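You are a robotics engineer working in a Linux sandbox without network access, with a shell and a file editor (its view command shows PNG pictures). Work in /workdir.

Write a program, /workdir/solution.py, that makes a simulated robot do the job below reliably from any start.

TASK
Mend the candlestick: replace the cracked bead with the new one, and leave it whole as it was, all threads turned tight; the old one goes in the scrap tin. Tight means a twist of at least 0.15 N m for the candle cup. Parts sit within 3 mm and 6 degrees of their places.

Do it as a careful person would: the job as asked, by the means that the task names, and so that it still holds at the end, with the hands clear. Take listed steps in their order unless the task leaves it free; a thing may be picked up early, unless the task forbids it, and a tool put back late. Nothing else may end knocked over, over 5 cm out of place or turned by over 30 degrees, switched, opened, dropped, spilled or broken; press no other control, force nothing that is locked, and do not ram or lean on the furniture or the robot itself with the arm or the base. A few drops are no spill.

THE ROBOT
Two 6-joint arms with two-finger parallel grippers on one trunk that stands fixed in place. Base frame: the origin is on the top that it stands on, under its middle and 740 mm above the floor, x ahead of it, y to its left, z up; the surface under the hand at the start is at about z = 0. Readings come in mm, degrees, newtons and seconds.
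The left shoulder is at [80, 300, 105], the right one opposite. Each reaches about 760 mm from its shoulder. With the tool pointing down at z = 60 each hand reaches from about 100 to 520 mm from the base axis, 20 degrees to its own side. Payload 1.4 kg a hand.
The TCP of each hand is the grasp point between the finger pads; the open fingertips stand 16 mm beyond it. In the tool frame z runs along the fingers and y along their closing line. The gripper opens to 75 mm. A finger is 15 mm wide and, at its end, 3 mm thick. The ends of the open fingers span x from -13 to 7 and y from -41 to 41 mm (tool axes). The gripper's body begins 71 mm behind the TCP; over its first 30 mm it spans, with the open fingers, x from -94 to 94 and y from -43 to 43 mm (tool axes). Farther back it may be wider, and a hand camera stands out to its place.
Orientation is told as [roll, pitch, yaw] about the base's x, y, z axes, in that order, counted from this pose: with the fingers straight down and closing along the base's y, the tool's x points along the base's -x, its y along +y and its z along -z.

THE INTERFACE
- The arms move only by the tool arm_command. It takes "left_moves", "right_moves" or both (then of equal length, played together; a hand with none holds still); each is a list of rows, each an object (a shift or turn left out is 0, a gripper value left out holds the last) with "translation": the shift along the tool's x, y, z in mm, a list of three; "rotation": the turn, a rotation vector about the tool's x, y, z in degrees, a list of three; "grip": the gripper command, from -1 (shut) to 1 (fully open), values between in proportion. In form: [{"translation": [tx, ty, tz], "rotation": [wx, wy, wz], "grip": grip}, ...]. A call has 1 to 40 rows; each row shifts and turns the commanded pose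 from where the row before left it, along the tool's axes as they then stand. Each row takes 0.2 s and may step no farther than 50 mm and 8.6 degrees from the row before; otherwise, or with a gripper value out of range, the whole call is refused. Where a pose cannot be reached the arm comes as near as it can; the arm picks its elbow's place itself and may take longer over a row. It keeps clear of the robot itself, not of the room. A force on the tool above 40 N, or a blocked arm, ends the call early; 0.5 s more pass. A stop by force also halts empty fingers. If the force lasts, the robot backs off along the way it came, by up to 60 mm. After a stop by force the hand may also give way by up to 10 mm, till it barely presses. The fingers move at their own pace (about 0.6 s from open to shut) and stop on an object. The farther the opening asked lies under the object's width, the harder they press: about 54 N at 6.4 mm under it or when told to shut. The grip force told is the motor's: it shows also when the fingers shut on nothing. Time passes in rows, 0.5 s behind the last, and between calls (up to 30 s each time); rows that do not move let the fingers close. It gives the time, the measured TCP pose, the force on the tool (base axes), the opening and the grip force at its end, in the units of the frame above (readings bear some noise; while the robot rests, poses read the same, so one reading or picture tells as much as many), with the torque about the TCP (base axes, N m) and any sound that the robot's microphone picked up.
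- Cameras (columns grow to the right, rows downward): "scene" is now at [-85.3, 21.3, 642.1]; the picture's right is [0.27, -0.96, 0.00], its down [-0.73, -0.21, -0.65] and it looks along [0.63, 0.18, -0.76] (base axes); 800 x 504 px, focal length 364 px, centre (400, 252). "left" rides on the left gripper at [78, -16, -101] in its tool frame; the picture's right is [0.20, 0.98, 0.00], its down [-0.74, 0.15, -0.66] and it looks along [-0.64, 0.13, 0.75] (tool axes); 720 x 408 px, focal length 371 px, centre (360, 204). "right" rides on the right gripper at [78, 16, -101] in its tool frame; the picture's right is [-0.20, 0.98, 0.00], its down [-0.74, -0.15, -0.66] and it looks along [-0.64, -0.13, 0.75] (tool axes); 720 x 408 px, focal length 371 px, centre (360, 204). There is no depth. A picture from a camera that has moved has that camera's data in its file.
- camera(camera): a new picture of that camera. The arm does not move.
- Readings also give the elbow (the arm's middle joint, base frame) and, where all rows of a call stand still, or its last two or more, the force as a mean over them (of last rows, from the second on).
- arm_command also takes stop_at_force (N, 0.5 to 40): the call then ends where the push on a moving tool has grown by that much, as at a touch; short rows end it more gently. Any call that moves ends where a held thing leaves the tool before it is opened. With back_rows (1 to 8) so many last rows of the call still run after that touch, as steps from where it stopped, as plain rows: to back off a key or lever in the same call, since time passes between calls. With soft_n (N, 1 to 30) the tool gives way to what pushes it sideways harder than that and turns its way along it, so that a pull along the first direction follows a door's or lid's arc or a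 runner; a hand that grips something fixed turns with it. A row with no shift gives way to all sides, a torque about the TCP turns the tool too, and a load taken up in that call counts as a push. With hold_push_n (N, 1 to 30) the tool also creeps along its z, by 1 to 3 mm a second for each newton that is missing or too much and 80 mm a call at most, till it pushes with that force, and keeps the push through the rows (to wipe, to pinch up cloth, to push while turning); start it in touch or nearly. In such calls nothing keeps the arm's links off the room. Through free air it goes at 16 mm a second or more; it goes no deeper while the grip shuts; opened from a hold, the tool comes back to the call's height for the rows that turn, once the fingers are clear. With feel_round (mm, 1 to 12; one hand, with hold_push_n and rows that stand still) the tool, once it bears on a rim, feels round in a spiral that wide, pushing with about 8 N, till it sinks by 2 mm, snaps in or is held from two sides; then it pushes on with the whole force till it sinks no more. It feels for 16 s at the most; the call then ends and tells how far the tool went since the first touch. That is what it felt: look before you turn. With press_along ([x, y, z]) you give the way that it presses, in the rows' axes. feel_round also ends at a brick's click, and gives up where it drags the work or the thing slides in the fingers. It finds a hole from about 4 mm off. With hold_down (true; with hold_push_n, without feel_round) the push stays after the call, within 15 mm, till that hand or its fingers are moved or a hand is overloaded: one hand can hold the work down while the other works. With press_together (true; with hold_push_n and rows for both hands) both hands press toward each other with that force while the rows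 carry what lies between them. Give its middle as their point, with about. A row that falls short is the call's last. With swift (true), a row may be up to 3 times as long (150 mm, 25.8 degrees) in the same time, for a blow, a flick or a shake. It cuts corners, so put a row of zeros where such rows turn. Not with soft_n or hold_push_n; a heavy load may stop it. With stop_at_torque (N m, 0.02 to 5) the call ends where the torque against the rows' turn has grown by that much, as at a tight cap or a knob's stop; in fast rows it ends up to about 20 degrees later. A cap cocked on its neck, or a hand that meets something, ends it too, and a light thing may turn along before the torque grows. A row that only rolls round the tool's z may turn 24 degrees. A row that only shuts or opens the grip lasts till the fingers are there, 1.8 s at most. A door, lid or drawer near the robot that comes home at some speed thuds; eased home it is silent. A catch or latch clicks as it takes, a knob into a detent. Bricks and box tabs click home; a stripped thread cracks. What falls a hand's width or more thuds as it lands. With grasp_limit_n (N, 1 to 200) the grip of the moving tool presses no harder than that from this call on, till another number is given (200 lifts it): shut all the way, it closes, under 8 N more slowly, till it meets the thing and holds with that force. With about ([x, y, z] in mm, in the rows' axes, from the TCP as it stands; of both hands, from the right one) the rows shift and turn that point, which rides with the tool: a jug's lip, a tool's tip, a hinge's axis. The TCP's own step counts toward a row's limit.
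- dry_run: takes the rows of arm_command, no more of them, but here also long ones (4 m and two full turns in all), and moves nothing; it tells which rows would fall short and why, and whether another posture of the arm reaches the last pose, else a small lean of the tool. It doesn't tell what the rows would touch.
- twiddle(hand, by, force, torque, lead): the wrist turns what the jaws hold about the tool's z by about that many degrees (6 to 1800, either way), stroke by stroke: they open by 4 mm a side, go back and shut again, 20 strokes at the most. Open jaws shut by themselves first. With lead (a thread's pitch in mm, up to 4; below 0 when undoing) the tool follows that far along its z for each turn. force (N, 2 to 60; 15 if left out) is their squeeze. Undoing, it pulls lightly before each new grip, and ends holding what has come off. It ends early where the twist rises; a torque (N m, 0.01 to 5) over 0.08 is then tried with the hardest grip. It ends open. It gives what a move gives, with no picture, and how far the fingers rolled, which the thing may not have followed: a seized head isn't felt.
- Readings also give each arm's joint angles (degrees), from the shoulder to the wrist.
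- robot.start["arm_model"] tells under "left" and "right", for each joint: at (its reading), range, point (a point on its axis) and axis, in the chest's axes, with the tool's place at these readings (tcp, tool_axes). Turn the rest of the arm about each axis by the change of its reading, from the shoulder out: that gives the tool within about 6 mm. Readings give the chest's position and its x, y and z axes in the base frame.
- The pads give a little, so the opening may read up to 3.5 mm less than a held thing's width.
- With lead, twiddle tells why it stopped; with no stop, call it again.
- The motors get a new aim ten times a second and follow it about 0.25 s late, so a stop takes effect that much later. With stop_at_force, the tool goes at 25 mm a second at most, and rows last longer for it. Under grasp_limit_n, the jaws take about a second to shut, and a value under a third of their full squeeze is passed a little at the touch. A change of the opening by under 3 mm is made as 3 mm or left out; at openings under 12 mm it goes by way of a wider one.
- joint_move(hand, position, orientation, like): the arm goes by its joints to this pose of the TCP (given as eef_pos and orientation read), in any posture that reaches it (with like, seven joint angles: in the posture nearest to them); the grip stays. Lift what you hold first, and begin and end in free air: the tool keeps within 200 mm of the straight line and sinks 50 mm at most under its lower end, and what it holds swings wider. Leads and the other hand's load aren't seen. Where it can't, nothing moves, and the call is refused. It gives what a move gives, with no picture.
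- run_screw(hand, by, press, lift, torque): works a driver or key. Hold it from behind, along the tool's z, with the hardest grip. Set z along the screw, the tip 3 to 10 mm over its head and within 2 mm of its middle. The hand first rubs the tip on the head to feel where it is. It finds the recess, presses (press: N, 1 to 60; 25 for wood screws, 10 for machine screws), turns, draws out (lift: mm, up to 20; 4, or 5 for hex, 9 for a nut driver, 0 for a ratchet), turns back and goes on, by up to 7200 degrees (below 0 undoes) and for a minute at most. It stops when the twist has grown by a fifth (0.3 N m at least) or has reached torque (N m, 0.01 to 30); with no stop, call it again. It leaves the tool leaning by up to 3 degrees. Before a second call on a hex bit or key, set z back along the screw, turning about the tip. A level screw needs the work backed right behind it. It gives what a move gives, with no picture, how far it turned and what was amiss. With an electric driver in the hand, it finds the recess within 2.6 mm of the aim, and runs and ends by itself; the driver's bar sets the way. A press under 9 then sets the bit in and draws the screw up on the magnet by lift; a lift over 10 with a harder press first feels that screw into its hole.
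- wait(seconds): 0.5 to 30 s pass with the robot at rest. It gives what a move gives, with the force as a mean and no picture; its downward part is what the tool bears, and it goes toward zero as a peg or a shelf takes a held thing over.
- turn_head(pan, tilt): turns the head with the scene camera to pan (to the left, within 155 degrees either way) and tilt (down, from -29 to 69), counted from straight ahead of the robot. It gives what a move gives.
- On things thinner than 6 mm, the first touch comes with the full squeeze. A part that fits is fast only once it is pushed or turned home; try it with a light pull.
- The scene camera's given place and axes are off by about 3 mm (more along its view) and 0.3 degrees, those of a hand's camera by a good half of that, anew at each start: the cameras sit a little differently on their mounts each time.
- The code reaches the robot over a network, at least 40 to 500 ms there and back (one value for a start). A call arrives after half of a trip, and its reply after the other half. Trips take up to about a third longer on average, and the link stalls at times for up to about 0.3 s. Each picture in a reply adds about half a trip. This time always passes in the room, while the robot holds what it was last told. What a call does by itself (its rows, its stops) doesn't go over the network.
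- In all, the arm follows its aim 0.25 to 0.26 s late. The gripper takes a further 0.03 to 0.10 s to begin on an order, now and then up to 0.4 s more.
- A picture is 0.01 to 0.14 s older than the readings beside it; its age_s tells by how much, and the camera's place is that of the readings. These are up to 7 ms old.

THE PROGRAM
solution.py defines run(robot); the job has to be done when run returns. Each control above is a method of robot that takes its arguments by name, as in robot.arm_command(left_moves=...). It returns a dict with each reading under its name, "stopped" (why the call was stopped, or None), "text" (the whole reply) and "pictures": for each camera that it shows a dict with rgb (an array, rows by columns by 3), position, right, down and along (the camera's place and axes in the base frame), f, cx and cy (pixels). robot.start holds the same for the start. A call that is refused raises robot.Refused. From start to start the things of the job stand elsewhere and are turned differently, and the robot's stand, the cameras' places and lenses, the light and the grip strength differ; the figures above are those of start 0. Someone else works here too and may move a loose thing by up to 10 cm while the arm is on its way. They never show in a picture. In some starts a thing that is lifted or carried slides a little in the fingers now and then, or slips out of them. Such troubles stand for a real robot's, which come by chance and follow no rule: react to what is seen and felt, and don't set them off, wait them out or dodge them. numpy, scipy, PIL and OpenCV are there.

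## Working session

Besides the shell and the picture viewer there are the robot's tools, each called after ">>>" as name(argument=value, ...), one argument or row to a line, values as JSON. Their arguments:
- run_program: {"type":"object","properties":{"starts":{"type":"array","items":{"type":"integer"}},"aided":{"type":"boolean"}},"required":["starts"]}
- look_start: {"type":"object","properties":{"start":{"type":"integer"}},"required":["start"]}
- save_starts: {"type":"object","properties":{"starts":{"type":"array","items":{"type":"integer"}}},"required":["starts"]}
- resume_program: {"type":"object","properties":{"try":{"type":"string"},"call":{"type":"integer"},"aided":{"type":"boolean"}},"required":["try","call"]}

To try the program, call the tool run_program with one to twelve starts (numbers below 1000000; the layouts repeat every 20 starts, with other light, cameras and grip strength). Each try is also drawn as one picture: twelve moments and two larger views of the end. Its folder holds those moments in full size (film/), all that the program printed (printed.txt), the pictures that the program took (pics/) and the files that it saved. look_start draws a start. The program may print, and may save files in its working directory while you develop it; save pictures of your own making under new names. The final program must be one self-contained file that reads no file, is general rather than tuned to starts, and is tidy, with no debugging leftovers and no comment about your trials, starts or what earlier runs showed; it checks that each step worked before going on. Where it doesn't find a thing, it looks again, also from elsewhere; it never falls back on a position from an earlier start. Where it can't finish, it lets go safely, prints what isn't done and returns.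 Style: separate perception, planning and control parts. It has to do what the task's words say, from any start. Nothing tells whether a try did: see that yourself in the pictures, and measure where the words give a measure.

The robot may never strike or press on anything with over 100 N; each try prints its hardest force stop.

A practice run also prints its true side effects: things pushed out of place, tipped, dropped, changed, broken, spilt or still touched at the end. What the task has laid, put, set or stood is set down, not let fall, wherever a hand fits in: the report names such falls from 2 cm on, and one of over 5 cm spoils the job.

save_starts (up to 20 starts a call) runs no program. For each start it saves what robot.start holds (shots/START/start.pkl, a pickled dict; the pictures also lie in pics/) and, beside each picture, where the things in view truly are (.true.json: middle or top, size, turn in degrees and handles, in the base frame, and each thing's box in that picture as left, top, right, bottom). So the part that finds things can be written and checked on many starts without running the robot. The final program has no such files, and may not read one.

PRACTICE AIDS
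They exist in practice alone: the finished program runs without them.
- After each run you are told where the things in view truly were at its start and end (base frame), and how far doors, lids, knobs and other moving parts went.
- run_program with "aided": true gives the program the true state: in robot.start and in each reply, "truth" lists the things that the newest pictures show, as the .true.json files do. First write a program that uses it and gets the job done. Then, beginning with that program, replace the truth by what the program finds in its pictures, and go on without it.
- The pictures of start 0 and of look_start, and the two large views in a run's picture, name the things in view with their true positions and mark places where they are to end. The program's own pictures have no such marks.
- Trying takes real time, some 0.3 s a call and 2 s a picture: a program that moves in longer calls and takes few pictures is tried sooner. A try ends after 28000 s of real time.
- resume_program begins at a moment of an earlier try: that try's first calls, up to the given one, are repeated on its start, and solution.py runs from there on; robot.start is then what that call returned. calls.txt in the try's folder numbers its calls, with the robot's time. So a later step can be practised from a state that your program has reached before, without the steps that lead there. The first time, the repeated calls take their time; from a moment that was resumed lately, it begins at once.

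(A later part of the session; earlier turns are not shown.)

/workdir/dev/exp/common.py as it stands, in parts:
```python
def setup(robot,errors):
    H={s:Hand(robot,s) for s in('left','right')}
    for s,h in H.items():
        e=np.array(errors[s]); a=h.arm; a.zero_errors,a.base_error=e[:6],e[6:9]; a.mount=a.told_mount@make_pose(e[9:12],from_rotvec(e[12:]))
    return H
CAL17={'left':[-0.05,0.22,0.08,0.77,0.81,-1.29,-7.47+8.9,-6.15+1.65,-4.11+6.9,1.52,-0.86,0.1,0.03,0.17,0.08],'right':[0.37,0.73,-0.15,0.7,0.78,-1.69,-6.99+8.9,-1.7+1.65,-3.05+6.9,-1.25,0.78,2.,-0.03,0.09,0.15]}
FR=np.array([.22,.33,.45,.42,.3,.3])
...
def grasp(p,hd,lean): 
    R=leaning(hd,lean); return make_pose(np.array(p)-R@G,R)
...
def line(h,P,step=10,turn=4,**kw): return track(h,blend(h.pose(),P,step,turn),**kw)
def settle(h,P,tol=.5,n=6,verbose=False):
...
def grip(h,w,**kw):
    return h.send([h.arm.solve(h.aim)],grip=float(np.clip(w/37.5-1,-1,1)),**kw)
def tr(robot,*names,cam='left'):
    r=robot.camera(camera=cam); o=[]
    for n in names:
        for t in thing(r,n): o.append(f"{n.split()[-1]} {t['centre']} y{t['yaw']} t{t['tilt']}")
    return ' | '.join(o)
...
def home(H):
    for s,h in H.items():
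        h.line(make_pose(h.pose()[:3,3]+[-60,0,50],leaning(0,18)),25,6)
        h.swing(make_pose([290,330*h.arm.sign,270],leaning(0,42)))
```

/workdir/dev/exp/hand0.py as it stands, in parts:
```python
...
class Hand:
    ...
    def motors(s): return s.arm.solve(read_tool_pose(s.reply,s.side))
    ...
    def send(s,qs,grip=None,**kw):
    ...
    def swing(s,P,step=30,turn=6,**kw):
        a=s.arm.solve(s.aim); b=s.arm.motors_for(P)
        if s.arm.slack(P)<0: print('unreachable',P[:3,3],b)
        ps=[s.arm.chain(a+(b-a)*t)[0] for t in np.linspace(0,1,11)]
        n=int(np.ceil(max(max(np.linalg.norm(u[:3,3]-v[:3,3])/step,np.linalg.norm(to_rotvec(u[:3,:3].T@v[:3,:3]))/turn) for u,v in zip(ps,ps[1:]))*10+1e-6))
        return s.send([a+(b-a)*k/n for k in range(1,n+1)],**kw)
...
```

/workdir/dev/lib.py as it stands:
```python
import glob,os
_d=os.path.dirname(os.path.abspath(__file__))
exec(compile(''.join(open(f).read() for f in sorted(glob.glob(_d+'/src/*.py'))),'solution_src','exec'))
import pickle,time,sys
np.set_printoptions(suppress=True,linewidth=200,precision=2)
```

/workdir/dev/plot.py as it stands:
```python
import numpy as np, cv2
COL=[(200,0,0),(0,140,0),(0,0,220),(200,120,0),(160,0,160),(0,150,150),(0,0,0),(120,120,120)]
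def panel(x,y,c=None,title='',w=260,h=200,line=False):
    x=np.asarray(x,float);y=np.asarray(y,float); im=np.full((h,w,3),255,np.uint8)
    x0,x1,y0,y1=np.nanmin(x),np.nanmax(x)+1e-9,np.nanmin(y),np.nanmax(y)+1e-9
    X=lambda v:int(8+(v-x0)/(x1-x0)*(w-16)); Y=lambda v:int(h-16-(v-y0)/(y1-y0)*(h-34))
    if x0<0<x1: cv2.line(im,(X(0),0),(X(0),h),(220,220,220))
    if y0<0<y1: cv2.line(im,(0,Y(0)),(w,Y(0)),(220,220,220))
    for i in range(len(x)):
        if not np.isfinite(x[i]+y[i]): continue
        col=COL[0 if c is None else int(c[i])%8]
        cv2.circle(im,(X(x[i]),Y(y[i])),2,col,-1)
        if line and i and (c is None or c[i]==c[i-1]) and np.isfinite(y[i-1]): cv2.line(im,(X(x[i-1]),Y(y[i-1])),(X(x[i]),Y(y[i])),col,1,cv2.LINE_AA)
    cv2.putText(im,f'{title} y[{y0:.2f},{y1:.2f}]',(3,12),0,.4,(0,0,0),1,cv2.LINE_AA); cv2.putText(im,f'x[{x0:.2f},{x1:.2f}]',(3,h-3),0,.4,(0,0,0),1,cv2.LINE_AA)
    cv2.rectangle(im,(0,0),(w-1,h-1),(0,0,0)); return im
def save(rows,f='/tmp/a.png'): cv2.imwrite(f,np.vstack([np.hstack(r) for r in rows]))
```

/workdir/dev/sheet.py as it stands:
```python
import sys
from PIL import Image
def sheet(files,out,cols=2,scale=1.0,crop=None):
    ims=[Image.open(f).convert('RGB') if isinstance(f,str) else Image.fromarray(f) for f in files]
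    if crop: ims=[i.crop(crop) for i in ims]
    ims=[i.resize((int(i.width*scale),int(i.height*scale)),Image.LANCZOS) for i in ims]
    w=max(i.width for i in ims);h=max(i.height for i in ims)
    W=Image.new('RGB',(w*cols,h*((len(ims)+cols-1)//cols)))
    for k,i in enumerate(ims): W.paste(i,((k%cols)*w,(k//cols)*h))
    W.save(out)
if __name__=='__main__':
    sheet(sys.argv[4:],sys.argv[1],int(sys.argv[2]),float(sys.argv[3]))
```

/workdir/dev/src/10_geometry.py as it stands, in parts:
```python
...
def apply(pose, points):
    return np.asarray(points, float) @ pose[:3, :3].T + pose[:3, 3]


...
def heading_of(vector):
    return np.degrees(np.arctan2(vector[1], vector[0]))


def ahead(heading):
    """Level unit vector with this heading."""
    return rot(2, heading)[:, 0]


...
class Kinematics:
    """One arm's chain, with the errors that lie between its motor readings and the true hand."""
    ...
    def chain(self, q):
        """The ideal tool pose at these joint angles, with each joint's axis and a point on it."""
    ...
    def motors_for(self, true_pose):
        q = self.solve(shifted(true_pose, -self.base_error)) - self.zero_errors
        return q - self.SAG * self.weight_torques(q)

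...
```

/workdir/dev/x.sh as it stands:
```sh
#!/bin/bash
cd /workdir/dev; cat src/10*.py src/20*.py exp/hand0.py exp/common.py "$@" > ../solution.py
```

```bash
cd /workdir/dev; cat > t7.py <<'EOF'
from lib import *
from plot import *
st=pickle.load(open('../shots/17/start.pkl','rb')); K=Kinematics('left',st)
o=pickle.load(open('../runs/013_start17/log.pkl','rb'))
E=[];T=[]
for aim,q,F,M,Fd in o:
    P,ax,pt=K.chain(q); tau=-(np.cross(ax,(P[:3,3]-pt)/1000)@F+ax@M); E.append(aim-q);T.append(tau); print(-Fd.round(1),F,M,aim-q,P[:3,3])
E=np.array(E);T=np.array(T)
print([(np.polyfit(E[:,j],T[:,j],1)*[57.3,1]).round(2) for j in range(6)])
save([[panel(E[:,j],T[:,j],np.arange(len(E))//16,title=f'j{j}',w=300,h=260) for j in range(6)]])
EOF
python t7.py
```

```text
[-0. -0. 10.] [-3.5 -0.9 13.8] [-0.01  0.08  0.  ] [ 0.05  2.33  2.3   3.93 -0.19 -0.12] [379.7 401.7  17. ]
[-1.1  1.8  8.6] [-4.8  0.9 10.8] [0.05 0.   0.01] [ 0.3   2.05  1.84  3.24 -1.79  0.47] [380.3 399.4  17. ]
[ 3.9 -2.5 20.8] [-3.3 -4.4 23.1] [-0.04 -0.08  0.  ] [-0.55  4.88  4.38 11.06  2.86 -0.87] [373.2 402.2   9.5]
[-0.9 -1.8 15.6] [-6.5 -4.5 21.4] [-0.06  0.   -0.03] [-0.43  3.74  3.2   6.51  1.63 -0.48] [377.4 402.4  12.7]
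[-3.5 -2.5  8. ] [-4.9 -2.2 10.8] [-0.06  0.05 -0.04] [-0.38  2.32  0.89  0.93  1.49 -0.39] [379.6 402.3  17.4]
[-2.9  3.7 18.2] [-5.2  1.4 19. ] [0.11 0.01 0.09] [ 0.98  3.9   3.78  6.58 -3.86  0.98] [378.2 398.6  14. ]
[ 2.6 -2.9 15.6] [-3.1 -4.2 17.9] [-0.02 -0.07 -0.02] [-0.76  4.07  3.43  8.47  2.57 -0.93] [376.3 402.6  13.5]
[1.6 0.6 8.4] [-4.9 -1.6 14. ] [-0.02 -0.02  0.01] [-0.24  2.47  2.56  4.83  0.11 -0.19] [378.8 400.8  16.5]
[ 3.  -1.4 17.1] [-1.6 -2.8 17.6] [-0.01 -0.04 -0.03] [-0.48  4.25  4.08  9.3   1.66 -0.57] [375.4 402.   13.5]
[-0.9  0.9 22. ] [-7.  -1.1 24.2] [ 0.04 -0.01 -0.03] [-0.11  5.09  4.03 10.69 -1.26  0.11] [375.  398.7  10.6]
[-3.8 -1.5 17.1] [-9.5 -3.  21.9] [ 0.   -0.01 -0.02] [ 0.23  3.84  2.83  5.9   0.16 -0.05] [376.6 400.9  12.5]
[-1.5  0.9  9.9] [-7.3 -2.5 15.6] [0.02 0.02 0.02] [ 0.    2.81  2.3   3.59 -1.27  0.25] [378.9 399.1  16.5]
[-1.8 -0.2 12.3] [-6.1 -1.  15.8] [-0.03  0.03  0.  ] [ 0.05  2.81  2.55  4.61 -0.65  0.01] [378.6 399.5  16.4]
[ 0.1 -3.1 21.1] [-3.5 -3.5 20.2] [-0.03 -0.05 -0.06] [-0.45  4.68  3.74 10.46  2.37 -0.66] [374.  401.8  10.9]
[ 1.1 -0.6 12.5] [-5.2 -3.8 18.3] [0.03 0.   0.02] [-0.09  3.55  2.76  7.56  1.14 -0.31] [376.1 402.   14.1]
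[-0.8  1.3 13.5] [-6.  -2.1 15.9] [0.05 0.05 0.04] [ 0.05  3.43  3.04  6.52 -1.34  0.13] [377.3 399.3  15.3]
[-0. -0. 10.] [-2.9 -1.4 10.9] [-0.02 -0.05 -0.02] [ 0.04  2.03  1.85  2.51  3.57 -0.32] [299.3 486.3  17.9]
[-3.1  2.2 16.7] [-7.2  0.9 19.9] [-0.05 -0.01 -0.04] [ 0.67  3.5   3.01  3.95  2.73 -0.44] [298.8 485.2  16.8]
[ 3.3 -2.7 19. ] [-0.6 -3.3 21.5] [-0.07 -0.07 -0.02] [-0.81  3.61  4.    4.38 10.34 -1.04] [296.3 488.1  14.7]
[ 2.1 -3.   8.8] [-0.9 -4.  13.1] [-0.07 -0.03 -0.01] [-0.84  2.07  1.8   1.28  7.17 -1.26] [298.  488.5  17.8]
[ 1.3  2.8 14.3] [-3.1 -0.8 18.7] [ 0.   -0.03  0.  ] [0.04 3.53 3.   5.91 4.17 0.07] [297.9 485.4  16.7]
[-2.4  2.2  8.7] [-5.1  0.4 11.6] [ 0.    0.01 -0.02] [ 0.72  2.21  1.44  2.94  0.74 -0.07] [299.6 484.8  18.3]
[0.8 2.4 9.3] [-2.7  1.6 10.5] [-0.01 -0.01 -0.02] [ 0.25  2.45  1.94  4.69  1.79 -0.14] [299.3 485.   17.9]
[-0.6  1.6 17.4] [-4.5  0.1 20. ] [-0.04 -0.02 -0.01] [ 0.46  3.84  3.26  5.59  4.54 -0.02] [297.7 485.3  16.3]
[ 2.4 -3.5 13.1] [-1.6 -4.6 15.9] [-0.11 -0.14 -0.08] [-0.7   2.86  2.43  2.91  8.73 -1.35] [297.2 488.   17.6]
[ 3.2 -1.  21. ] [ 0.7 -2.9 21.1] [-0.05 -0.12 -0.04] [-0.39  3.88  4.49  6.13 10.29 -0.53] [294.2 486.5  13.3]
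[ 0.5 -3.6 15. ] [-0.8 -5.3 16.4] [ 0.   -0.05 -0.05] [-0.84  3.39  2.57  2.57  8.77 -0.99] [297.  488.   17.2]
[ 0.6 -1.  21.9] [-1.3 -2.1 21.8] [-0.04 -0.11 -0.03] [-0.15  3.99  4.26  5.64  9.08 -0.55] [295.  486.4  13.3]
[-3.6  0.3 18.6] [-5.6 -2.2 20.2] [ 0.01 -0.03 -0.08] [ 0.16  3.85  3.07  4.18  4.56 -0.58] [297.4 484.9  14.1]
[ 0.  -0.2 19. ] [-3.6 -2.1 21.9] [-0.06 -0.07 -0.08] [-0.13  4.09  3.74  5.23  6.73 -0.93] [296.9 485.1  14. ]
[ 0.7 -1.9 18. ] [-4.5 -2.7 21.9] [-0.08 -0.13 -0.06] [-0.34  3.58  3.52  4.42  8.27 -0.93] [296.9 486.   14.1]
[-3.5  3.1 18.2] [-9.1  0.4 22.3] [ 0.04 -0.03 -0.03] [ 1.01  3.86  3.54  5.49  2.52 -0.05] [297.4 484.   13.9]
[-0. -0. 10.] [-0.2  0.2 10. ] [0.01 0.11 0.  ] [-0.11  2.35  2.24  2.97 -2.44 -0.18] [420.6 325.5  15.5]
[-3.4 -3.7  8.2] [-1.3 -2.4  8.9] [-0.02  0.06 -0.03] [-0.74  1.82  1.03  0.55  0.5  -0.47] [420.9 328.8  16.4]
[-2.9 -3.8 21.4] [-4.3 -3.2 23.9] [-0.04  0.11  0.03] [-0.86  4.77  3.92  4.87 -1.81 -0.34] [419.  328.4  12.7]
[ 2.8 -3.8 20.5] [-2.2 -4.6 23.4] [-0.13  0.07  0.11] [-1.    4.96  4.91  8.01 -1.35 -1.27] [414.8 329.3   8. ]
[-2.6  0.2 11.3] [-5.6 -1.2 15. ] [0.04 0.03 0.03] [-0.22  3.26  2.17  2.07 -3.28  0.13] [420.6 326.2  14.9]
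[-2.4 -3.4 11.7] [-2.9 -2.  12.3] [0.02 0.03 0.  ] [-0.9   2.74  2.11  2.19 -0.87 -0.54] [420.5 328.5  15.6]
[-0.3  0.5 21. ] [-4.  -0.3 23.6] [-0.09  0.24  0.16] [-0.12  4.79  4.36  6.23 -5.82 -0.01] [417.9 325.8  11. ]
[ 3.7 -1.9 16.6] [-1.4 -1.7 19.9] [-0.12  0.16  0.1 ] [-0.45  4.47  4.57  7.45 -2.62 -1.17] [416.9 327.7  11. ]
[ 3.8 -1.8  8.2] [ 0.4 -3.1 12.3] [0.   0.01 0.08] [-0.68  2.89  2.63  5.8  -0.76 -1.14] [419.3 328.6  15. ]
[-2.1 -0.1 21. ] [-4.4 -1.  24. ] [0.06 0.04 0.06] [-0.08  4.54  4.12  5.41 -5.56  0.14] [418.7 326.5  11.3]
[ 3.5 -2.7  8.9] [-2.  -3.5 14.9] [-0.03  0.05  0.03] [-0.82  3.14  2.69  5.62 -0.1  -0.88] [419.5 328.7  15.1]
[ 1.2  0.6 21.5] [-4.   0.1 24.7] [ 0.08 -0.02  0.06] [-0.08  4.87  4.44  7.77 -6.   -0.25] [414.7 326.3   7.6]
[-0.5  1.9 11.4] [-5.9  0.2 15.3] [ 0.1  -0.02  0.05] [ 0.24  3.47  2.63  3.62 -5.39  0.28] [419.8 324.7  14.5]
[-3.1  2.2  9.7] [-4.2  0.7 10.3] [0.13 0.05 0.05] [ 0.62  2.14  1.58  0.94 -5.2   0.76] [420.7 324.2  15.2]
[ 1.7 -0.7 15.8] [-2.5 -0.8 17.3] [0.05 0.01 0.04] [-0.17  4.22  3.24  6.98 -4.11 -0.33] [418.4 326.6  13.6]
[-2.5 -0.5 12. ] [-3.3 -0.6 13.3] [0.07 0.01 0.02] [-0.05  2.9   2.15  2.61 -3.26  0.14] [419.9 326.6  15. ]
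[array([77.84,  0.09]), array([83.36, -0.06]), array([72.5 ,  0.23]), array([11.16, -0.02]), array([ 9.8 , -0.01]), array([9.8 , 0.03])]
```

View /tmp/a.png

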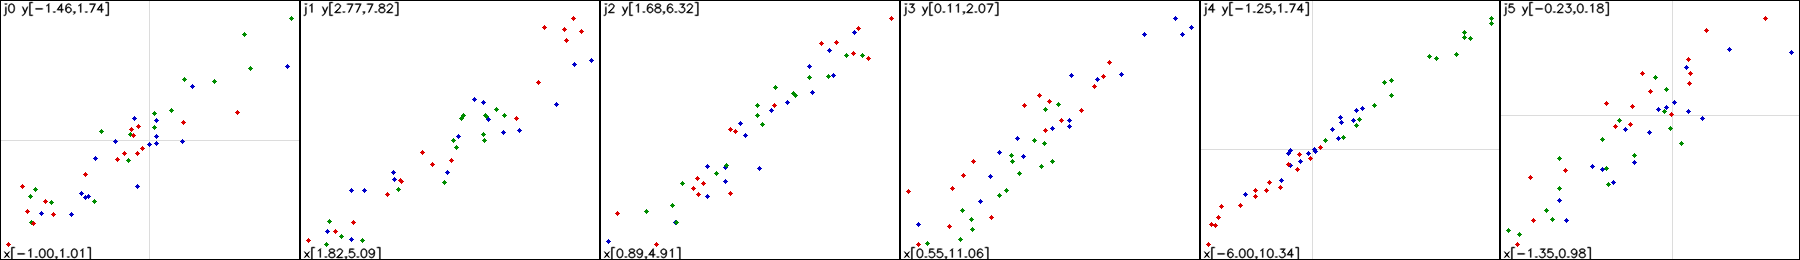

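```bash
cd /workdir/dev; cat >> exp/common.py <<'EOF'
KK=np.radians([80,80,80,10,10,10])
def load(h,q,F,M=(0,0,0),at=None):
    P,ax,pt=h.arm.chain(q); tip=apply(P,G if at is None else at)
    return (np.cross(ax,(tip-pt)/1000)@np.array(F,float)+ax@np.array(M,float))*(1/KK+h.arm.SAG)
def ptrack(h,path,Fs,grip=None,at=None,**kw):
    qs=[h.arm.motors_for(p) for p in path]; prev=getattr(h,'prev',h.motors()); out=[]
    for q,F in zip(qs,np.broadcast_to(Fs,len(qs))):
        h.lag=np.clip(h.lag+3*(q-prev),-FR,FR); out.append(q+h.lag+load(h,q,[0,0,-F],at=at)); prev=q
    h.prev=prev
    return h.send(out,grip,**kw)
EOF
cat > exp/e9.py <<'EOF'
def run(robot):
    H=setup(robot,CAL17); L,R=H['left'],H['right']; home(H)
    global G; G=np.array([0,0,0.])
    c=np.array([280,71,0.]); b=heading_of(c-L.arm.base)
    L.swing(grasp(c+[0,0,240]-ahead(b)*50,b+40,45))
    g=c+[0,0,186]; a=b+45
    line(L,grasp(g-ahead(a)*40,a,45)); line(L,grasp(g,a,45),5)
    robot.camera(camera='left')
    r=grip(L,0,grasp_limit_n=50)
    def rep(tag): print(tag,st(L),L.reply['left_wrist_torque'][:2],tr(robot,'candle cup','candlestick foot'))
    rep('grip')
    for F in (0,4,8,14,22):
        ptrack(L,[grasp(g,a,45)]*4,np.linspace(F-4,F,4).clip(0)); rep(f'F{F}')
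        for k in range(4):
            ptrack(L,[grasp(g,a-x,45) for x in (2,4,4,4)],F); a-=4; rep(f'  {a-b:.0f}')
    for k in range(12):
        ptrack(L,[grasp(g,a+x,45) for x in (2,4,4,4)],F); a+=4; rep(f'  back {a-b:.0f}')
    ptrack(L,[grasp(g,a,45)]*8,np.linspace(F,0,8)); rep('free')
    line(L,grasp(g+[0,0,40],a,45),3); L.reply=robot.wait(seconds=2); rep('lift')
    line(L,grasp(g+[0,0,25],a,45),3); L.reply=robot.wait(seconds=2); rep('lower')
    line(L,grasp(g,a,45),3); grip(L,60)
EOF
./x.sh exp/e9.py
```

```text
(no output)
```

>>> run_program(
  starts=[17],
  aided=true,
)

```text
start 17: the program ran to its end; ended at 117 s after 94 calls; force stops 0; side effects: none; picture: runs/014_start17/film.png
truly, at the start (base frame, mm): candlestick foot middle [280.0, 71.0, 85.0], turned -61.0 degrees; new bead middle [303.0, 229.0, 22.0], turned -80.0 degrees; silver collar middle [280.0, 71.0, 70.0], turned -61.0 degrees; silver baluster middle [280.0, 71.0, 96.0], turned -61.0 degrees; silver collar middle [280.0, 71.0, 122.0], turned -61.0 degrees; drip pan middle [280.0, 71.0, 155.0], turned -61.0 degrees; candle cup middle [280.0, 71.0, 180.0], turned -61.0 degrees; cracked bead middle [280.0, 71.0, 50.0], turned -61.0 degrees; stick tin top [322.0, -234.0, 4.0], turned -65.0 degrees; scrap tin middle [322.0, -234.0, 14.0], turned -65.0 degrees; black bead pad middle [303.0, 229.0, 4.0], turned -80.0 degrees; candlestick leaflet middle [566.0, 67.0, 133.0], turned -108.0 degrees
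truly, at the end (base frame, mm): candlestick foot middle [260.0, 89.0, 85.0], turned -81.0 degrees; new bead middle [303.0, 229.0, 22.0], turned -80.0 degrees; silver collar middle [260.0, 89.0, 70.0], turned -81.0 degrees; silver baluster middle [260.0, 89.0, 96.0], turned -81.0 degrees; silver collar middle [260.0, 89.0, 122.0], turned -81.0 degrees; jasper bead middle [260.0, 89.0, 138.0], turned -81.0 degrees; drip pan middle [260.0, 89.0, 155.0], turned -81.0 degrees; candle cup middle [260.0, 89.0, 180.0], turned -79.0 degrees; cracked bead middle [260.0, 89.0, 50.0], turned -81.0 degrees; stick tin top [322.0, -234.0, 4.0], turned -65.0 degrees; black bead pad middle [303.0, 229.0, 4.0], turned -80.0 degrees; scrap tin middle [322.0, -234.0, 14.0], turned -65.0 degrees; candlestick leaflet middle [566.0, 67.0, 133.0], turned -108.0 degrees
-0.03] cup [277.0, 78.0, 180.0] y-122.0 t0 | foot [277.0, 78.0, 85.0] y-84.0 t0
  back -31 t73.3 G[275.7  76.2 171.5] w30.4 f43.6 F[1.5, -2.6, 20.1] T-0.02  [-0.01, -0.08] cup [277.0, 78.0, 180.0] y-122.0 t0 | foot [277.0, 78.0, 85.0] y-84.0 t0
  back -27 t75.5 G[275.3  76.8 170.9] w30.3 f43.5 F[2.1, -1.8, 19.0] T-0.25  [0.09, -0.03] cup [277.0, 79.0, 180.0] y-120.0 t0 | foot [277.0, 78.0, 85.0] y-83.0 t0
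  back -23 t77.7 G[275.2  77.2 170.6] w30.3 f43.0 F[2.3, -0.9, 18.7] T-0.22  [0.05, -0.02] cup [277.0, 79.0, 180.0] y-117.0 t0 | foot [277.0, 79.0, 85.0] y-82.0 t0
  back -19 t79.8 G[274.9  77.5 170.2] w30.3 f42.6 F[2.7, -0.9, 19.5] T-0.2  [0.02, -0.02] cup [276.0, 79.0, 180.0] y-112.0 t0 | foot [276.0, 79.0, 85.0] y-81.0 t0
  back -15 t81.9 G[275.   77.9 169.7] w30.2 f42.8 F[3.0, -0.4, 19.0] T-0.17  [0.06, -0.01] cup [276.0, 80.0, 180.0] y-109.0 t0 | foot [276.0, 80.0, 85.0] y-81.0 t0
  back -11 t84.0 G[275.2  78.1 169.5] w30.2 f42.6 F[2.4, -0.8, 19.3] T-0.11  [0.06, 0.01] cup [276.0, 80.0, 180.0] y-104.0 t0 | foot [276.0, 80.0, 85.0] y-81.0 t0
  back -7 t86.2 G[275.4  78.2 169.4] w30.2 f42.6 F[2.4, -1.2, 19.9] T-0.1  [0.06, 0.03] cup [276.0, 80.0, 180.0] y-100.0 t0 | foot [276.0, 80.0, 85.0] y-81.0 t0
  back -3 t88.3 G[275.7  78.5 169.3] w30.2 f42.9 F[2.5, -1.4, 18.9] T-0.04  [0.03, 0.02] cup [276.0, 80.0, 180.0] y-96.0 t0 | foot [276.0, 80.0, 85.0] y-81.0 t0
  back 1 t90.4 G[275.5  78.4 169.3] w30.2 f42.9 F[2.5, -0.8, 18.1] T-0.07  [0.01, 0.04] cup [276.0, 80.0, 180.0] y-92.0 t0 | foot [276.0, 80.0, 85.0] y-81.0 t0
  back 5 t92.6 G[275.6  78.5 169.2] w30.2 f42.7 F[1.8, -0.5, 18.2] T-0.03  [-0.04, 0.01] cup [276.0, 80.0, 180.0] y-88.0 t0 | foot [276.0, 80.0, 85.0] y-81.0 t0
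  back 9 t94.7 G[275.7  78.7 169.5] w30.2 f42.5 F[2.1, -0.7, 16.7] T-0.1  [-0.05, 0.0] cup [276.0, 80.0, 180.0] y-84.0 t0 | foot [276.0, 80.0, 85.0] y-81.0 t0
  back 13 t96.9 G[275.5  78.7 169.3] w30.2 f42.5 F[2.0, -1.3, 19.0] T-0.08  [-0.04, 0.02] cup [276.0, 80.0, 180.0] y-80.0 t0 | foot [276.0, 80.0, 85.0] y-81.0 t0
free t99.8 G[279.1  75.8 178.8] w30.2 f42.3 F[0.1, 3.7, -0.6] T-0.08  [-0.07, 0.01] cup [276.0, 79.0, 180.0] y-79.0 t0 | foot [276.0, 80.0, 85.0] y-80.0 t0
lift t107.2 G[266.7  83.3 195.6] w30.2 f42.1 F[-1.7, 0.8, -9.1] T0.02  [-0.09, -0.05] cup [263.0, 85.0, 196.0] y-80.0 t2 | foot [261.0, 88.0, 101.0] y-82.0 t2
lower t112.9 G[266.5  83.2 181.4] w30.2 f41.9 F[0.5, -1.0, -6.2] T0.0  [-0.05, -0.01] cup [263.0, 85.0, 181.0] y-80.0 t2 | foot [261.0, 88.0, 86.0] y-82.0 t2
```

```bash
cd /workdir; cat runs/014_start17/printed.txt | cut -c1-200
```

```text
grip t17.3 G[281.6  70.8 186.1] w32.0 f45.0 F[-1.4, 1.1, -0.3] T-0.03  [-0.16, -0.03] cup [280.0, 71.0, 180.0] y-61.0 t0 | foot [280.0, 71.0, 85.0] y-61.0 t0
F0 t19.4 G[280.8  70.4 186.2] w32.0 f45.2 F[0.8, -2.2, 2.1] T-0.05  [0.09, 0.06] cup [280.0, 71.0, 180.0] y-61.0 t0 | foot [280.0, 71.0, 85.0] y-61.0 t0
  41 t21.6 G[282.2  71.2 186.2] w32.0 f44.9 F[-0.4, -1.3, 1.2] T0.07  [0.03, 0.01] cup [281.0, 71.0, 180.0] y-65.0 t0 | foot [281.0, 71.0, 85.0] y-62.0 t0
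  37 t23.7 G[281.9  70.9 186.2] w32.0 f45.2 F[0.4, -2.3, 1.3] T0.09  [-0.05, 0.04] cup [281.0, 71.0, 180.0] y-68.0 t0 | foot [281.0, 71.0, 85.0] y-62.0 t0
  33 t25.8 G[281.8  70.5 186.1] w32.0 f44.6 F[0.2, -1.8, 1.4] T0.09  [0.06, 0.0] cup [280.0, 71.0, 180.0] y-73.0 t0 | foot [280.0, 71.0, 85.0] y-65.0 t0
  29 t28.0 G[281.6  70.8 186.1] w32.0 f44.9 F[-0.2, -1.2, 2.0] T0.08  [-0.04, 0.05] cup [280.0, 71.0, 180.0] y-76.0 t0 | foot [280.0, 71.0, 85.0] y-67.0 t0
F4 t30.2 G[280.8  71.2 185.2] w32.0 f45.5 F[-0.2, -2.5, 5.6] T0.1  [0.2, 0.02] cup [280.0, 72.0, 180.0] y-77.0 t0 | foot [280.0, 72.0, 85.0] y-68.0 t0
  25 t32.4 G[280.7  71.  185.3] w32.0 f45.1 F[0.4, -1.3, 4.6] T0.11  [-0.09, 0.1] cup [280.0, 72.0, 180.0] y-80.0 t0 | foot [280.0, 72.0, 85.0] y-68.0 t0
  21 t34.6 G[280.7  71.  185.2] w32.0 f44.7 F[-0.2, -1.4, 5.0] T0.07  [-0.03, -0.01] cup [280.0, 72.0, 180.0] y-84.0 t0 | foot [280.0, 72.0, 85.0] y-68.0 t0
  17 t36.7 G[280.7  71.3 185.1] w32.0 f44.6 F[-0.2, -1.5, 4.9] T0.12  [-0.01, 0.04] cup [280.0, 72.0, 180.0] y-88.0 t0 | foot [280.0, 72.0, 85.0] y-68.0 t0
  13 t38.9 G[280.4  72.  185. ] w32.0 f44.8 F[-0.1, -1.4, 4.8] T0.17  [-0.02, 0.05] cup [280.0, 72.0, 180.0] y-91.0 t0 | foot [280.0, 72.0, 85.0] y-71.0 t0
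F8 t41.2 G[280.4  72.2 184.2] w32.0 f44.8 F[-1.4, 0.2, 8.4] T0.17  [0.06, -0.03] cup [280.0, 72.0, 180.0] y-92.0 t0 | foot [280.0, 72.0, 85.0] y-71.0 t0
  9 t43.3 G[280.4  72.6 184.2] w32.0 f44.9 F[0.3, -1.9, 8.4] T0.14  [0.01, 0.06] cup [280.0, 73.0, 180.0] y-95.0 t0 | foot [280.0, 73.0, 85.0] y-71.0 t0
  5 t45.5 G[280.2  72.5 184.1] w32.0 f44.7 F[-0.5, -0.3, 8.6] T0.13  [-0.08, 0.04] cup [280.0, 73.0, 180.0] y-99.0 t0 | foot [280.0, 73.0, 85.0] y-71.0 t0
  1 t47.6 G[279.9  72.9 183.9] w31.9 f44.1 F[0.0, -0.5, 7.0] T0.12  [-0.13, 0.11] cup [280.0, 73.0, 180.0] y-102.0 t0 | foot [280.0, 73.0, 85.0] y-73.0 t0
  -3 t49.8 G[280.1  73.2 183.7] w31.9 f43.8 F[-0.4, -0.1, 6.6] T0.13  [-0.14, 0.08] cup [280.0, 74.0, 180.0] y-106.0 t0 | foot [280.0, 74.0, 85.0] y-75.0 t0
F14 t51.9 G[278.8  74.1 179.6] w31.9 f43.5 F[-0.6, -0.4, 13.1] T0.16  [-0.03, 0.05] cup [280.0, 74.0, 180.0] y-106.0 t0 | foot [280.0, 74.0, 85.0] y-75.0 t0
  -7 t54.0 G[279.5  74.2 178.8] w31.6 f42.1 F[-0.8, -1.0, 11.7] T0.13  [-0.06, 0.02] cup [280.0, 74.0, 180.0] y-106.0 t0 | foot [280.0, 74.0, 85.0] y-76.0 t0
  -11 t56.2 G[279.8  73.6 178.8] w31.2 f40.4 F[-0.4, -1.2, 11.6] T0.09  [-0.03, 0.03] cup [280.0, 74.0, 180.0] y-106.0 t0 | foot [280.0, 74.0, 85.0] y-76.0 t0
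  -15 t58.3 G[280.1  73.1 179. ] w30.9 f38.6 F[-1.1, -1.9, 11.7] T0.17  [-0.03, 0.12] cup [280.0, 74.0, 180.0] y-106.0 t0 | foot [280.0, 74.0, 85.0] y-76.0 t0
  -19 t60.4 G[280.1  72.9 178.9] w30.6 f45.5 F[-0.4, -1.2, 12.6] T0.17  [-0.08, 0.1] cup [280.0, 74.0, 180.0] y-109.0 t0 | foot [280.0, 74.0, 85.0] y-76.0 t0
F22 t62.6 G[279.1  74.1 172.7] w30.6 f45.0 F[0.8, -3.5, 18.9] T0.17  [0.08, 0.08] cup [280.0, 74.0, 180.0] y-109.0 t0 | foot [280.0, 74.0, 85.0] y-76.0 t0
  -23 t64.8 G[278.6  74.2 172.4] w30.6 f44.4 F[-0.9, -3.0, 18.1] T0.25  [-0.02, 0.0] cup [279.0, 74.0, 180.0] y-112.0 t0 | foot [279.0, 74.0, 85.0] y-77.0 t0
  -27 t66.9 G[277.8  74.6 172.2] w30.6 f44.6 F[0.4, -3.8, 17.8] T0.31  [0.06, 0.05] cup [278.0, 75.0, 180.0] y-115.0 t0 | foot [278.0, 75.0, 85.0] y-78.0 t0
  -31 t69.0 G[277.   75.4 172.5] w30.6 f45.2 F[-1.0, -3.2, 18.4] T0.27  [0.07, -0.06] cup [277.0, 76.0, 180.0] y-119.0 t0 | foot [277.0, 76.0, 85.0] y-81.0 t0
  -35 t71.2 G[276.6  76.9 172.6] w30.6 f44.7 F[-1.7, -2.1, 17.9] T0.28  [0.05, -0.03] cup [277.0, 78.0, 180.0] y-122.0 t0 | foot [277.0, 78.0, 85.0] y-84.0 t0
  back -31 t73.3 G[275.7  76.2 171.5] w30.4 f43.6 F[1.5, -2.6, 20.1] T-0.02  [-0.01, -0.08] cup [277.0, 78.0, 180.0] y-122.0 t0 | foot [277.0, 78.0, 85.0] y-84.0 t0
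  back -27 t75.5 G[275.3  76.8 170.9] w30.3 f43.5 F[2.1, -1.8, 19.0] T-0.25  [0.09, -0.03] cup [277.0, 79.0, 180.0] y-120.0 t0 | foot [277.0, 78.0, 85.0] y-83.0 t0
  back -23 t77.7 G[275.2  77.2 170.6] w30.3 f43.0 F[2.3, -0.9, 18.7] T-0.22  [0.05, -0.02] cup [277.0, 79.0, 180.0] y-117.0 t0 | foot [277.0, 79.0, 85.0] y-82.0 t0
  back -19 t79.8 G[274.9  77.5 170.2] w30.3 f42.6 F[2.7, -0.9, 19.5] T-0.2  [0.02, -0.02] cup [276.0, 79.0, 180.0] y-112.0 t0 | foot [276.0, 79.0, 85.0] y-81.0 t0
  back -15 t81.9 G[275.   77.9 169.7] w30.2 f42.8 F[3.0, -0.4, 19.0] T-0.17  [0.06, -0.01] cup [276.0, 80.0, 180.0] y-109.0 t0 | foot [276.0, 80.0, 85.0] y-81.0 t0
  back -11 t84.0 G[275.2  78.1 169.5] w30.2 f42.6 F[2.4, -0.8, 19.3] T-0.11  [0.06, 0.01] cup [276.0, 80.0, 180.0] y-104.0 t0 | foot [276.0, 80.0, 85.0] y-81.0 t0
  back -7 t86.2 G[275.4  78.2 169.4] w30.2 f42.6 F[2.4, -1.2, 19.9] T-0.1  [0.06, 0.03] cup [276.0, 80.0, 180.0] y-100.0 t0 | foot [276.0, 80.0, 85.0] y-81.0 t0
  back -3 t88.3 G[275.7  78.5 169.3] w30.2 f42.9 F[2.5, -1.4, 18.9] T-0.04  [0.03, 0.02] cup [276.0, 80.0, 180.0] y-96.0 t0 | foot [276.0, 80.0, 85.0] y-81.0 t0
  back 1 t90.4 G[275.5  78.4 169.3] w30.2 f42.9 F[2.5, -0.8, 18.1] T-0.07  [0.01, 0.04] cup [276.0, 80.0, 180.0] y-92.0 t0 | foot [276.0, 80.0, 85.0] y-81.0 t0
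  back 5 t92.6 G[275.6  78.5 169.2] w30.2 f42.7 F[1.8, -0.5, 18.2] T-0.03  [-0.04, 0.01] cup [276.0, 80.0, 180.0] y-88.0 t0 | foot [276.0, 80.0, 85.0] y-81.0 t0
  back 9 t94.7 G[275.7  78.7 169.5] w30.2 f42.5 F[2.1, -0.7, 16.7] T-0.1  [-0.05, 0.0] cup [276.0, 80.0, 180.0] y-84.0 t0 | foot [276.0, 80.0, 85.0] y-81.0 t0
  back 13 t96.9 G[275.5  78.7 169.3] w30.2 f42.5 F[2.0, -1.3, 19.0] T-0.08  [-0.04, 0.02] cup [276.0, 80.0, 180.0] y-80.0 t0 | foot [276.0, 80.0, 85.0] y-81.0 t0
free t99.8 G[279.1  75.8 178.8] w30.2 f42.3 F[0.1, 3.7, -0.6] T-0.08  [-0.07, 0.01] cup [276.0, 79.0, 180.0] y-79.0 t0 | foot [276.0, 80.0, 85.0] y-80.0 t0
lift t107.2 G[266.7  83.3 195.6] w30.2 f42.1 F[-1.7, 0.8, -9.1] T0.02  [-0.09, -0.05] cup [263.0, 85.0, 196.0] y-80.0 t2 | foot [261.0, 88.0, 101.0] y-82.0 t2
lower t112.9 G[266.5  83.2 181.4] w30.2 f41.9 F[0.5, -1.0, -6.2] T0.0  [-0.05, -0.01] cup [263.0, 85.0, 181.0] y-80.0 t2 | foot [261.0, 88.0, 86.0] y-82.0 t2
```

```bash
cd /workdir/dev; cat > exp/e9.py <<'EOF'
def run(robot):
    H=setup(robot,CAL17); L,R=H['left'],H['right']; home(H)
    global G; G=np.array([0,0,0.])
    c=np.array([280,71,0.]); b=heading_of(c-L.arm.base)
    L.swing(grasp(c+[0,0,240]-ahead(b)*50,b+40,45))
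    g=c+[0,0,198]; a=b+45
    line(L,grasp(g-ahead(a)*40,a,45)); line(L,grasp(g,a,45),5); settle(L,grasp(g,a,45),1,3)
    robot.camera(camera='left')
    r=grip(L,0)
    def rep(tag): print(tag,st(L),tr(robot,'candle cup','candlestick foot'))
    rep('grip')
    for F in (10,20,30):
        ptrack(L,[grasp(g,a,45)]*4,np.linspace(F-10,F,4).clip(0)); rep(f'F{F}')
    for k in range(18):
        ptrack(L,[grasp(g,a-x,45) for x in (2.5,5,5,5)],F); a-=5; rep(f'  {a-b:.0f}')
    for k in range(18):
        ptrack(L,[grasp(g,a+x,45) for x in (2.5,5,5,5)],F); a+=5; rep(f'  back {a-b:.0f}')
    ptrack(L,[grasp(g,a,45)]*8,np.linspace(F,0,8)); rep('free')
    grip(L,60)
EOF
./x.sh exp/e9.py
```

```text
(no output)
```

>>> run_program(
  starts=[17],
  aided=true,
)

```text
start 17: the program crashed; ended at 48 s after 39 calls; force stops 0; side effects: stick cup is still touched; picture: runs/015_start17/film.png
truly, at the start (base frame, mm): candlestick foot middle [280.0, 71.0, 85.0], turned -61.0 degrees; new bead middle [303.0, 229.0, 22.0], turned -80.0 degrees; silver collar middle [280.0, 71.0, 70.0], turned -61.0 degrees; silver baluster middle [280.0, 71.0, 96.0], turned -61.0 degrees; silver collar middle [280.0, 71.0, 122.0], turned -61.0 degrees; drip pan middle [280.0, 71.0, 155.0], turned -61.0 degrees; candle cup middle [280.0, 71.0, 180.0], turned -61.0 degrees; cracked bead middle [280.0, 71.0, 50.0], turned -61.0 degrees; stick tin top [322.0, -234.0, 4.0], turned -65.0 degrees; scrap tin middle [322.0, -234.0, 14.0], turned -65.0 degrees; black bead pad middle [303.0, 229.0, 4.0], turned -80.0 degrees; candlestick leaflet middle [566.0, 67.0, 133.0], turned -108.0 degrees
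truly, at the end (base frame, mm): candlestick foot middle [280.0, 71.0, 86.0], turned -63.0 degrees; silver collar middle [280.0, 71.0, 71.0], turned -63.0 degrees; silver baluster middle [280.0, 71.0, 97.0], turned -63.0 degrees; silver collar middle [281.0, 70.0, 123.0], turned -63.0 degrees; jasper bead middle [281.0, 70.0, 139.0], turned -63.0 degrees; drip pan middle [281.0, 70.0, 155.0], turned -63.0 degrees; candle cup middle [282.0, 69.0, 181.0], turned -95.0 degrees; cracked bead middle [280.0, 71.0, 51.0], turned -63.0 degrees; stick tin top [322.0, -234.0, 4.0], turned -65.0 degrees; black bead pad middle [303.0, 229.0, 4.0], turned -80.0 degrees; scrap tin middle [322.0, -234.0, 14.0], turned -65.0 degrees; candlestick leaflet middle [566.0, 67.0, 133.0], turned -108.0 degrees
85.0] y-61.0 t0
  40 t27.0 G[276.4  73.3 187.6] w32.8 f58.1 F[0.1, -3.2, 29.1] T0.1  cup [280.0, 72.0, 180.0] y-65.0 t0 | foot [280.0, 72.0, 85.0] y-61.0 t0
  35 t29.2 G[276.3  73.5 187. ] w32.8 f58.2 F[0.2, -3.7, 28.5] T0.08  cup [280.0, 72.0, 180.0] y-70.0 t0 | foot [280.0, 72.0, 85.0] y-61.0 t0
  30 t31.4 G[276.5  73.7 185.2] w32.6 f57.9 F[1.8, -2.7, 26.5] T0.05  cup [280.0, 72.0, 180.0] y-74.0 t0 | foot [280.0, 72.0, 85.0] y-61.0 t0
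  25 t33.5 G[276.6  74.3 179.4] w31.9 f58.1 F[2.4, -4.1, 25.3] T0.08  cup [280.0, 72.0, 180.0] y-74.0 t0 | foot [280.0, 72.0, 85.0] y-61.0 t0
  20 t35.6 G[276.1  74.9 178.7] w31.7 f57.6 F[3.0, -4.9, 25.7] T0.1  cup [280.0, 72.0, 180.0] y-78.0 t0 | foot [280.0, 72.0, 85.0] y-61.0 t0
  15 t37.8 G[275.6  75.3 176.4] w31.1 f57.7 F[1.8, -5.5, 25.9] T0.01  cup [280.0, 72.0, 180.0] y-78.0 t0 | foot [280.0, 72.0, 85.0] y-61.0 t0
  10 t40.0 G[275.6  75.2 175.8] w30.9 f58.2 F[1.8, -3.6, 26.8] T0.15  cup [280.0, 72.0, 180.0] y-81.0 t0 | foot [280.0, 72.0, 85.0] y-61.0 t0
  5 t42.1 G[275.5  75.5 175.6] w30.9 f58.2 F[2.7, -3.3, 25.2] T0.14  cup [280.0, 72.0, 180.0] y-85.0 t0 | foot [280.0, 72.0, 85.0] y-62.0 t0
  0 t44.3 G[275.5  75.9 175.5] w30.9 f57.8 F[2.1, -4.9, 25.8] T0.11  cup [279.0, 72.0, 180.0] y-91.0 t0 | foot [279.0, 72.0, 85.0] y-62.0 t0
STOP stopped in row 4 (left hand): the arm was blocked; the commanded pose is now the measured one
  -5 t47.0 G[281.7  68.8 186.9] w30.9 f57.6 F[-1.0, 0.6, 4.0] T0.02  cup [282.0, 69.0, 181.0] y-95.0 t1 | foot [280.0, 71.0, 86.0] y-63.0 t1
Traceback (most recent call last):
  File "solution.py", line 550, in run
    ptrack(L,[grasp(g,a-x,45) for x in (2.5,5,5,5)],F); a-=5; rep(f'  {a-b:.0f}')
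    ~~~~~~^^^^^^^^^^^^^^^^^^^^^^^^^^^^^^^^^^^^^^^^^^^^
  File "solution.py", line 535, in ptrack
    return h.send(out,grip,**kw)
           ~~~~~~^^^^^^^^^^^^^^^
  File "solution.py", line 449, in send
    s.reply=s.robot.arm_command(**{s.side+'_moves':rows[i:i+40]},**kw)
            ~~~~~~~~~~~~~~~~~~~^^^^^^^^^^^^^^^^^^^^^^^^^^^^^^^^^^^^^^^
Refused: row 1 steps farther than a row can; nothing moved
```

```bash
cd /workdir; cat runs/015_start17/printed.txt | cut -c1-200 | head -28
```

```text
grip t18.4 G[280.4  71.  197.8] w32.8 f58.4 F[0.5, -1.4, 0.2] T0.01  cup [280.0, 71.0, 180.0] y-61.0 t0 | foot [280.0, 71.0, 85.0] y-61.0 t0
F10 t20.5 G[277.4  70.4 196. ] w32.8 f57.8 F[3.1, -1.2, 9.8] T-0.14  cup [280.0, 72.0, 180.0] y-61.0 t0 | foot [280.0, 71.0, 85.0] y-61.0 t0
F20 t22.7 G[277.6  71.7 192.2] w32.8 f58.0 F[1.7, -0.9, 18.1] T0.01  cup [280.0, 72.0, 180.0] y-61.0 t0 | foot [280.0, 72.0, 85.0] y-61.0 t0
F30 t24.9 G[275.2  71.9 188.1] w32.8 f58.2 F[3.3, -1.2, 29.2] T-0.07  cup [280.0, 72.0, 180.0] y-61.0 t0 | foot [280.0, 72.0, 85.0] y-61.0 t0
  40 t27.0 G[276.4  73.3 187.6] w32.8 f58.1 F[0.1, -3.2, 29.1] T0.1  cup [280.0, 72.0, 180.0] y-65.0 t0 | foot [280.0, 72.0, 85.0] y-61.0 t0
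  35 t29.2 G[276.3  73.5 187. ] w32.8 f58.2 F[0.2, -3.7, 28.5] T0.08  cup [280.0, 72.0, 180.0] y-70.0 t0 | foot [280.0, 72.0, 85.0] y-61.0 t0
  30 t31.4 G[276.5  73.7 185.2] w32.6 f57.9 F[1.8, -2.7, 26.5] T0.05  cup [280.0, 72.0, 180.0] y-74.0 t0 | foot [280.0, 72.0, 85.0] y-61.0 t0
  25 t33.5 G[276.6  74.3 179.4] w31.9 f58.1 F[2.4, -4.1, 25.3] T0.08  cup [280.0, 72.0, 180.0] y-74.0 t0 | foot [280.0, 72.0, 85.0] y-61.0 t0
  20 t35.6 G[276.1  74.9 178.7] w31.7 f57.6 F[3.0, -4.9, 25.7] T0.1  cup [280.0, 72.0, 180.0] y-78.0 t0 | foot [280.0, 72.0, 85.0] y-61.0 t0
  15 t37.8 G[275.6  75.3 176.4] w31.1 f57.7 F[1.8, -5.5, 25.9] T0.01  cup [280.0, 72.0, 180.0] y-78.0 t0 | foot [280.0, 72.0, 85.0] y-61.0 t0
  10 t40.0 G[275.6  75.2 175.8] w30.9 f58.2 F[1.8, -3.6, 26.8] T0.15  cup [280.0, 72.0, 180.0] y-81.0 t0 | foot [280.0, 72.0, 85.0] y-61.0 t0
  5 t42.1 G[275.5  75.5 175.6] w30.9 f58.2 F[2.7, -3.3, 25.2] T0.14  cup [280.0, 72.0, 180.0] y-85.0 t0 | foot [280.0, 72.0, 85.0] y-62.0 t0
  0 t44.3 G[275.5  75.9 175.5] w30.9 f57.8 F[2.1, -4.9, 25.8] T0.11  cup [279.0, 72.0, 180.0] y-91.0 t0 | foot [279.0, 72.0, 85.0] y-62.0 t0
STOP stopped in row 4 (left hand): the arm was blocked; the commanded pose is now the measured one
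  -5 t47.0 G[281.7  68.8 186.9] w30.9 f57.6 F[-1.0, 0.6, 4.0] T0.02  cup [282.0, 69.0, 181.0] y-95.0 t1 | foot [280.0, 71.0, 86.0] y-63.0 t1
Traceback (most recent call last):
  File "solution.py", line 550, in run
    ptrack(L,[grasp(g,a-x,45) for x in (2.5,5,5,5)],F); a-=5; rep(f'  {a-b:.0f}')
    ~~~~~~^^^^^^^^^^^^^^^^^^^^^^^^^^^^^^^^^^^^^^^^^^^^
  File "solution.py", line 535, in ptrack
    return h.send(out,grip,**kw)
           ~~~~~~^^^^^^^^^^^^^^^
  File "solution.py", line 449, in send
    s.reply=s.robot.arm_command(**{s.side+'_moves':rows[i:i+40]},**kw)
```

```bash
cd /workdir/dev; cat t5.py | head -60; python - <<'EOF'
import pickle,numpy as np
from sheet import sheet
d=pickle.load(open('../runs/006_start17/log.pkl','rb'))
S=d['stick']; print(len(S)); 
for i,s in enumerate(S): print(i,s[0],s[2][:3,3].round(),s[2][:3,2].round(2))
sheet([s[1][::-1,::-1].copy() for s in S[:12]],'/tmp/a.png',3,0.9)
EOF
```

```text
from t4 import *
V=[mk(*x[1:]) for x in o['stick']]
def blob(v,kind):
    h=cv2.cvtColor(cv2.GaussianBlur(v.rgb,(0,0),1),cv2.COLOR_RGB2HSV).astype(int)
    m=((h[...,0]<9)|(h[...,0]>172))&(h[...,1]>140)
    n,lab,stt,cen=cv2.connectedComponentsWithStats(m.astype(np.uint8))
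    u=v.project([280,71,138.]); k=1+np.argmin(np.linalg.norm(cen[1:]-u,axis=1)+1000*(stt[1:,4]<800)) if n>1 else 0
    return cen[k] if k and np.linalg.norm(cen[k]-u)<30 and v.shows(cen[k],45) else None
A=np.zeros((3,3));b=np.zeros(3)
for v in V:
    u=blob(v,'r')
    if u is None: continue
    d=unit(v.rays(u)); M=np.eye(3)-np.outer(d,d); A+=M; b+=M@v.origin
c=np.linalg.solve(A,b); print(c); c[2]-=138
print([(i,round(v.origin[2]-c[2])) for i,v in enumerate(V)])
def prof(v,z0,z1,w,sc):
    f=unit(at_height(c-v.origin,0)); plane=make_pose(c,np.array([np.cross(f,UP),-UP,f]).T)
    im=unwarp(v,plane,-w,w,-z1,-z0,sc); im=(255*(im/255.)**.7).astype(np.uint8)
    for z in range(z0,z1,5):
        y=int((z1-z)*sc); cv2.line(im,(0,y),(14 if z%10 else 24,y),(255,255,0)); 
        if z%10==0: cv2.putText(im,str(z),(26,y+4),0,.4,(255,255,0))
    for x in range(-w,w,5): cv2.line(im,(int((x+w)*sc),0),(int((x+w)*sc),8 if x%10 else 16),(255,255,0))
    return im
if __name__=='__main__':
    ims=[prof(V[i],z0,z0+85,w,9) for i,z0,w in((int(sys.argv[1]),120,30),(int(sys.argv[2]),50,25),(int(sys.argv[3]),-10,50))]
    cv2.imwrite('/tmp/a.png',np.hstack(ims)[...,::-1])
    ims=[]
    for v,s in((V[5],1),(V[-1],-1)):
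        K=Kinematics('left' if s>0 else 'right',pickle.load(open('../shots/17/start.pkl','rb'))); e=o['cal']['left' if s>0 else 'right']
        v2=mk(v.rgb,K.told_mount@make_pose(e[9:12],from_rotvec(e[12:])),v.focal)
        im=unwarp(v2,make_pose([0,37.5*s,0],np.array([[1,0,0],[0,0,1],[0,-1,0]]).T),-70,30,-60,30,5); im=(255*(im/255.)**.4).astype(np.uint8)
        for k in range(0,101,10): cv2.line(im,(k*5,0),(k*5,600),(255,255,0) if k==70 else (90,130,200),1); cv2.line(im,(0,k*5),(600,k*5),(255,255,0) if k==60 else (90,130,200),1)
        ims.append(im)
    cv2.imwrite('/tmp/b.png',np.hstack(ims)[...,::-1])
33
0 left [239. 241. 266.] [ 0.3  -0.92 -0.25]
1 left [241. 239. 184.] [ 0.29 -0.96 -0.  ]
2 left [240. 234. 142.] [ 0.29 -0.95 -0.07]
3 left [236. 257. 176.] [ 0.28 -0.9  -0.33]
4 left [238. 253. 263.] [ 0.28 -0.94 -0.17]
5 left [153. 186. 266.] [ 0.76 -0.6  -0.26]
6 left [150. 186. 184.] [ 0.79 -0.62 -0.  ]
7 left [154. 181. 143.] [ 0.78 -0.62 -0.08]
8 left [151. 187.  76.] [ 0.79 -0.62  0.  ]
9 left [141. 197.  55.] [ 0.78 -0.62 -0.03]
10 left [140. 197. 175.] [ 0.75 -0.58 -0.33]
11 left [143. 193. 262.] [ 0.77 -0.61 -0.17]
12 left [110.  92. 267.] [ 0.97 -0.06 -0.25]
13 left [109.  90. 185.] [ 1.   -0.06 -0.  ]
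14 left [114.  89. 140.] [ 1.   -0.05 -0.07]
15 left [108.  91.  76.] [ 1.   -0.06 -0.  ]
16 left [93. 94. 54.] [ 1.   -0.06 -0.03]
17 left [ 93.  94. 176.] [ 0.94 -0.04 -0.33]
18 left [ 97.  92. 265.] [ 0.98 -0.05 -0.17]
19 right [178. -71. 267.] [ 0.6   0.76 -0.25]
20 right [181. -66. 184.] [ 0.62  0.78 -0.  ]
21 right [183. -62. 144.] [ 0.62  0.78 -0.08]
22 right [180. -68.  75.] [0.62 0.79 0.01]
23 right [172. -80.  57.] [ 0.62  0.79 -0.02]
24 right [173. -82. 176.] [ 0.59  0.74 -0.32]
25 right [177. -77. 264.] [ 0.61  0.77 -0.17]
26 right [247. -97. 267.] [ 0.23  0.94 -0.24]
27 right [249. -95. 183.] [ 0.23  0.97 -0.  ]
28 right [249. -92. 142.] [ 0.23  0.97 -0.07]
29 right [249. -97.  79.] [0.23 0.97 0.01]
30 right [ 247. -110.   58.] [ 0.23  0.97 -0.02]
31 right [ 245. -115.  177.] [ 0.23  0.92 -0.32]
32 right [ 249. -107.  261.] [ 0.22  0.96 -0.18]
```

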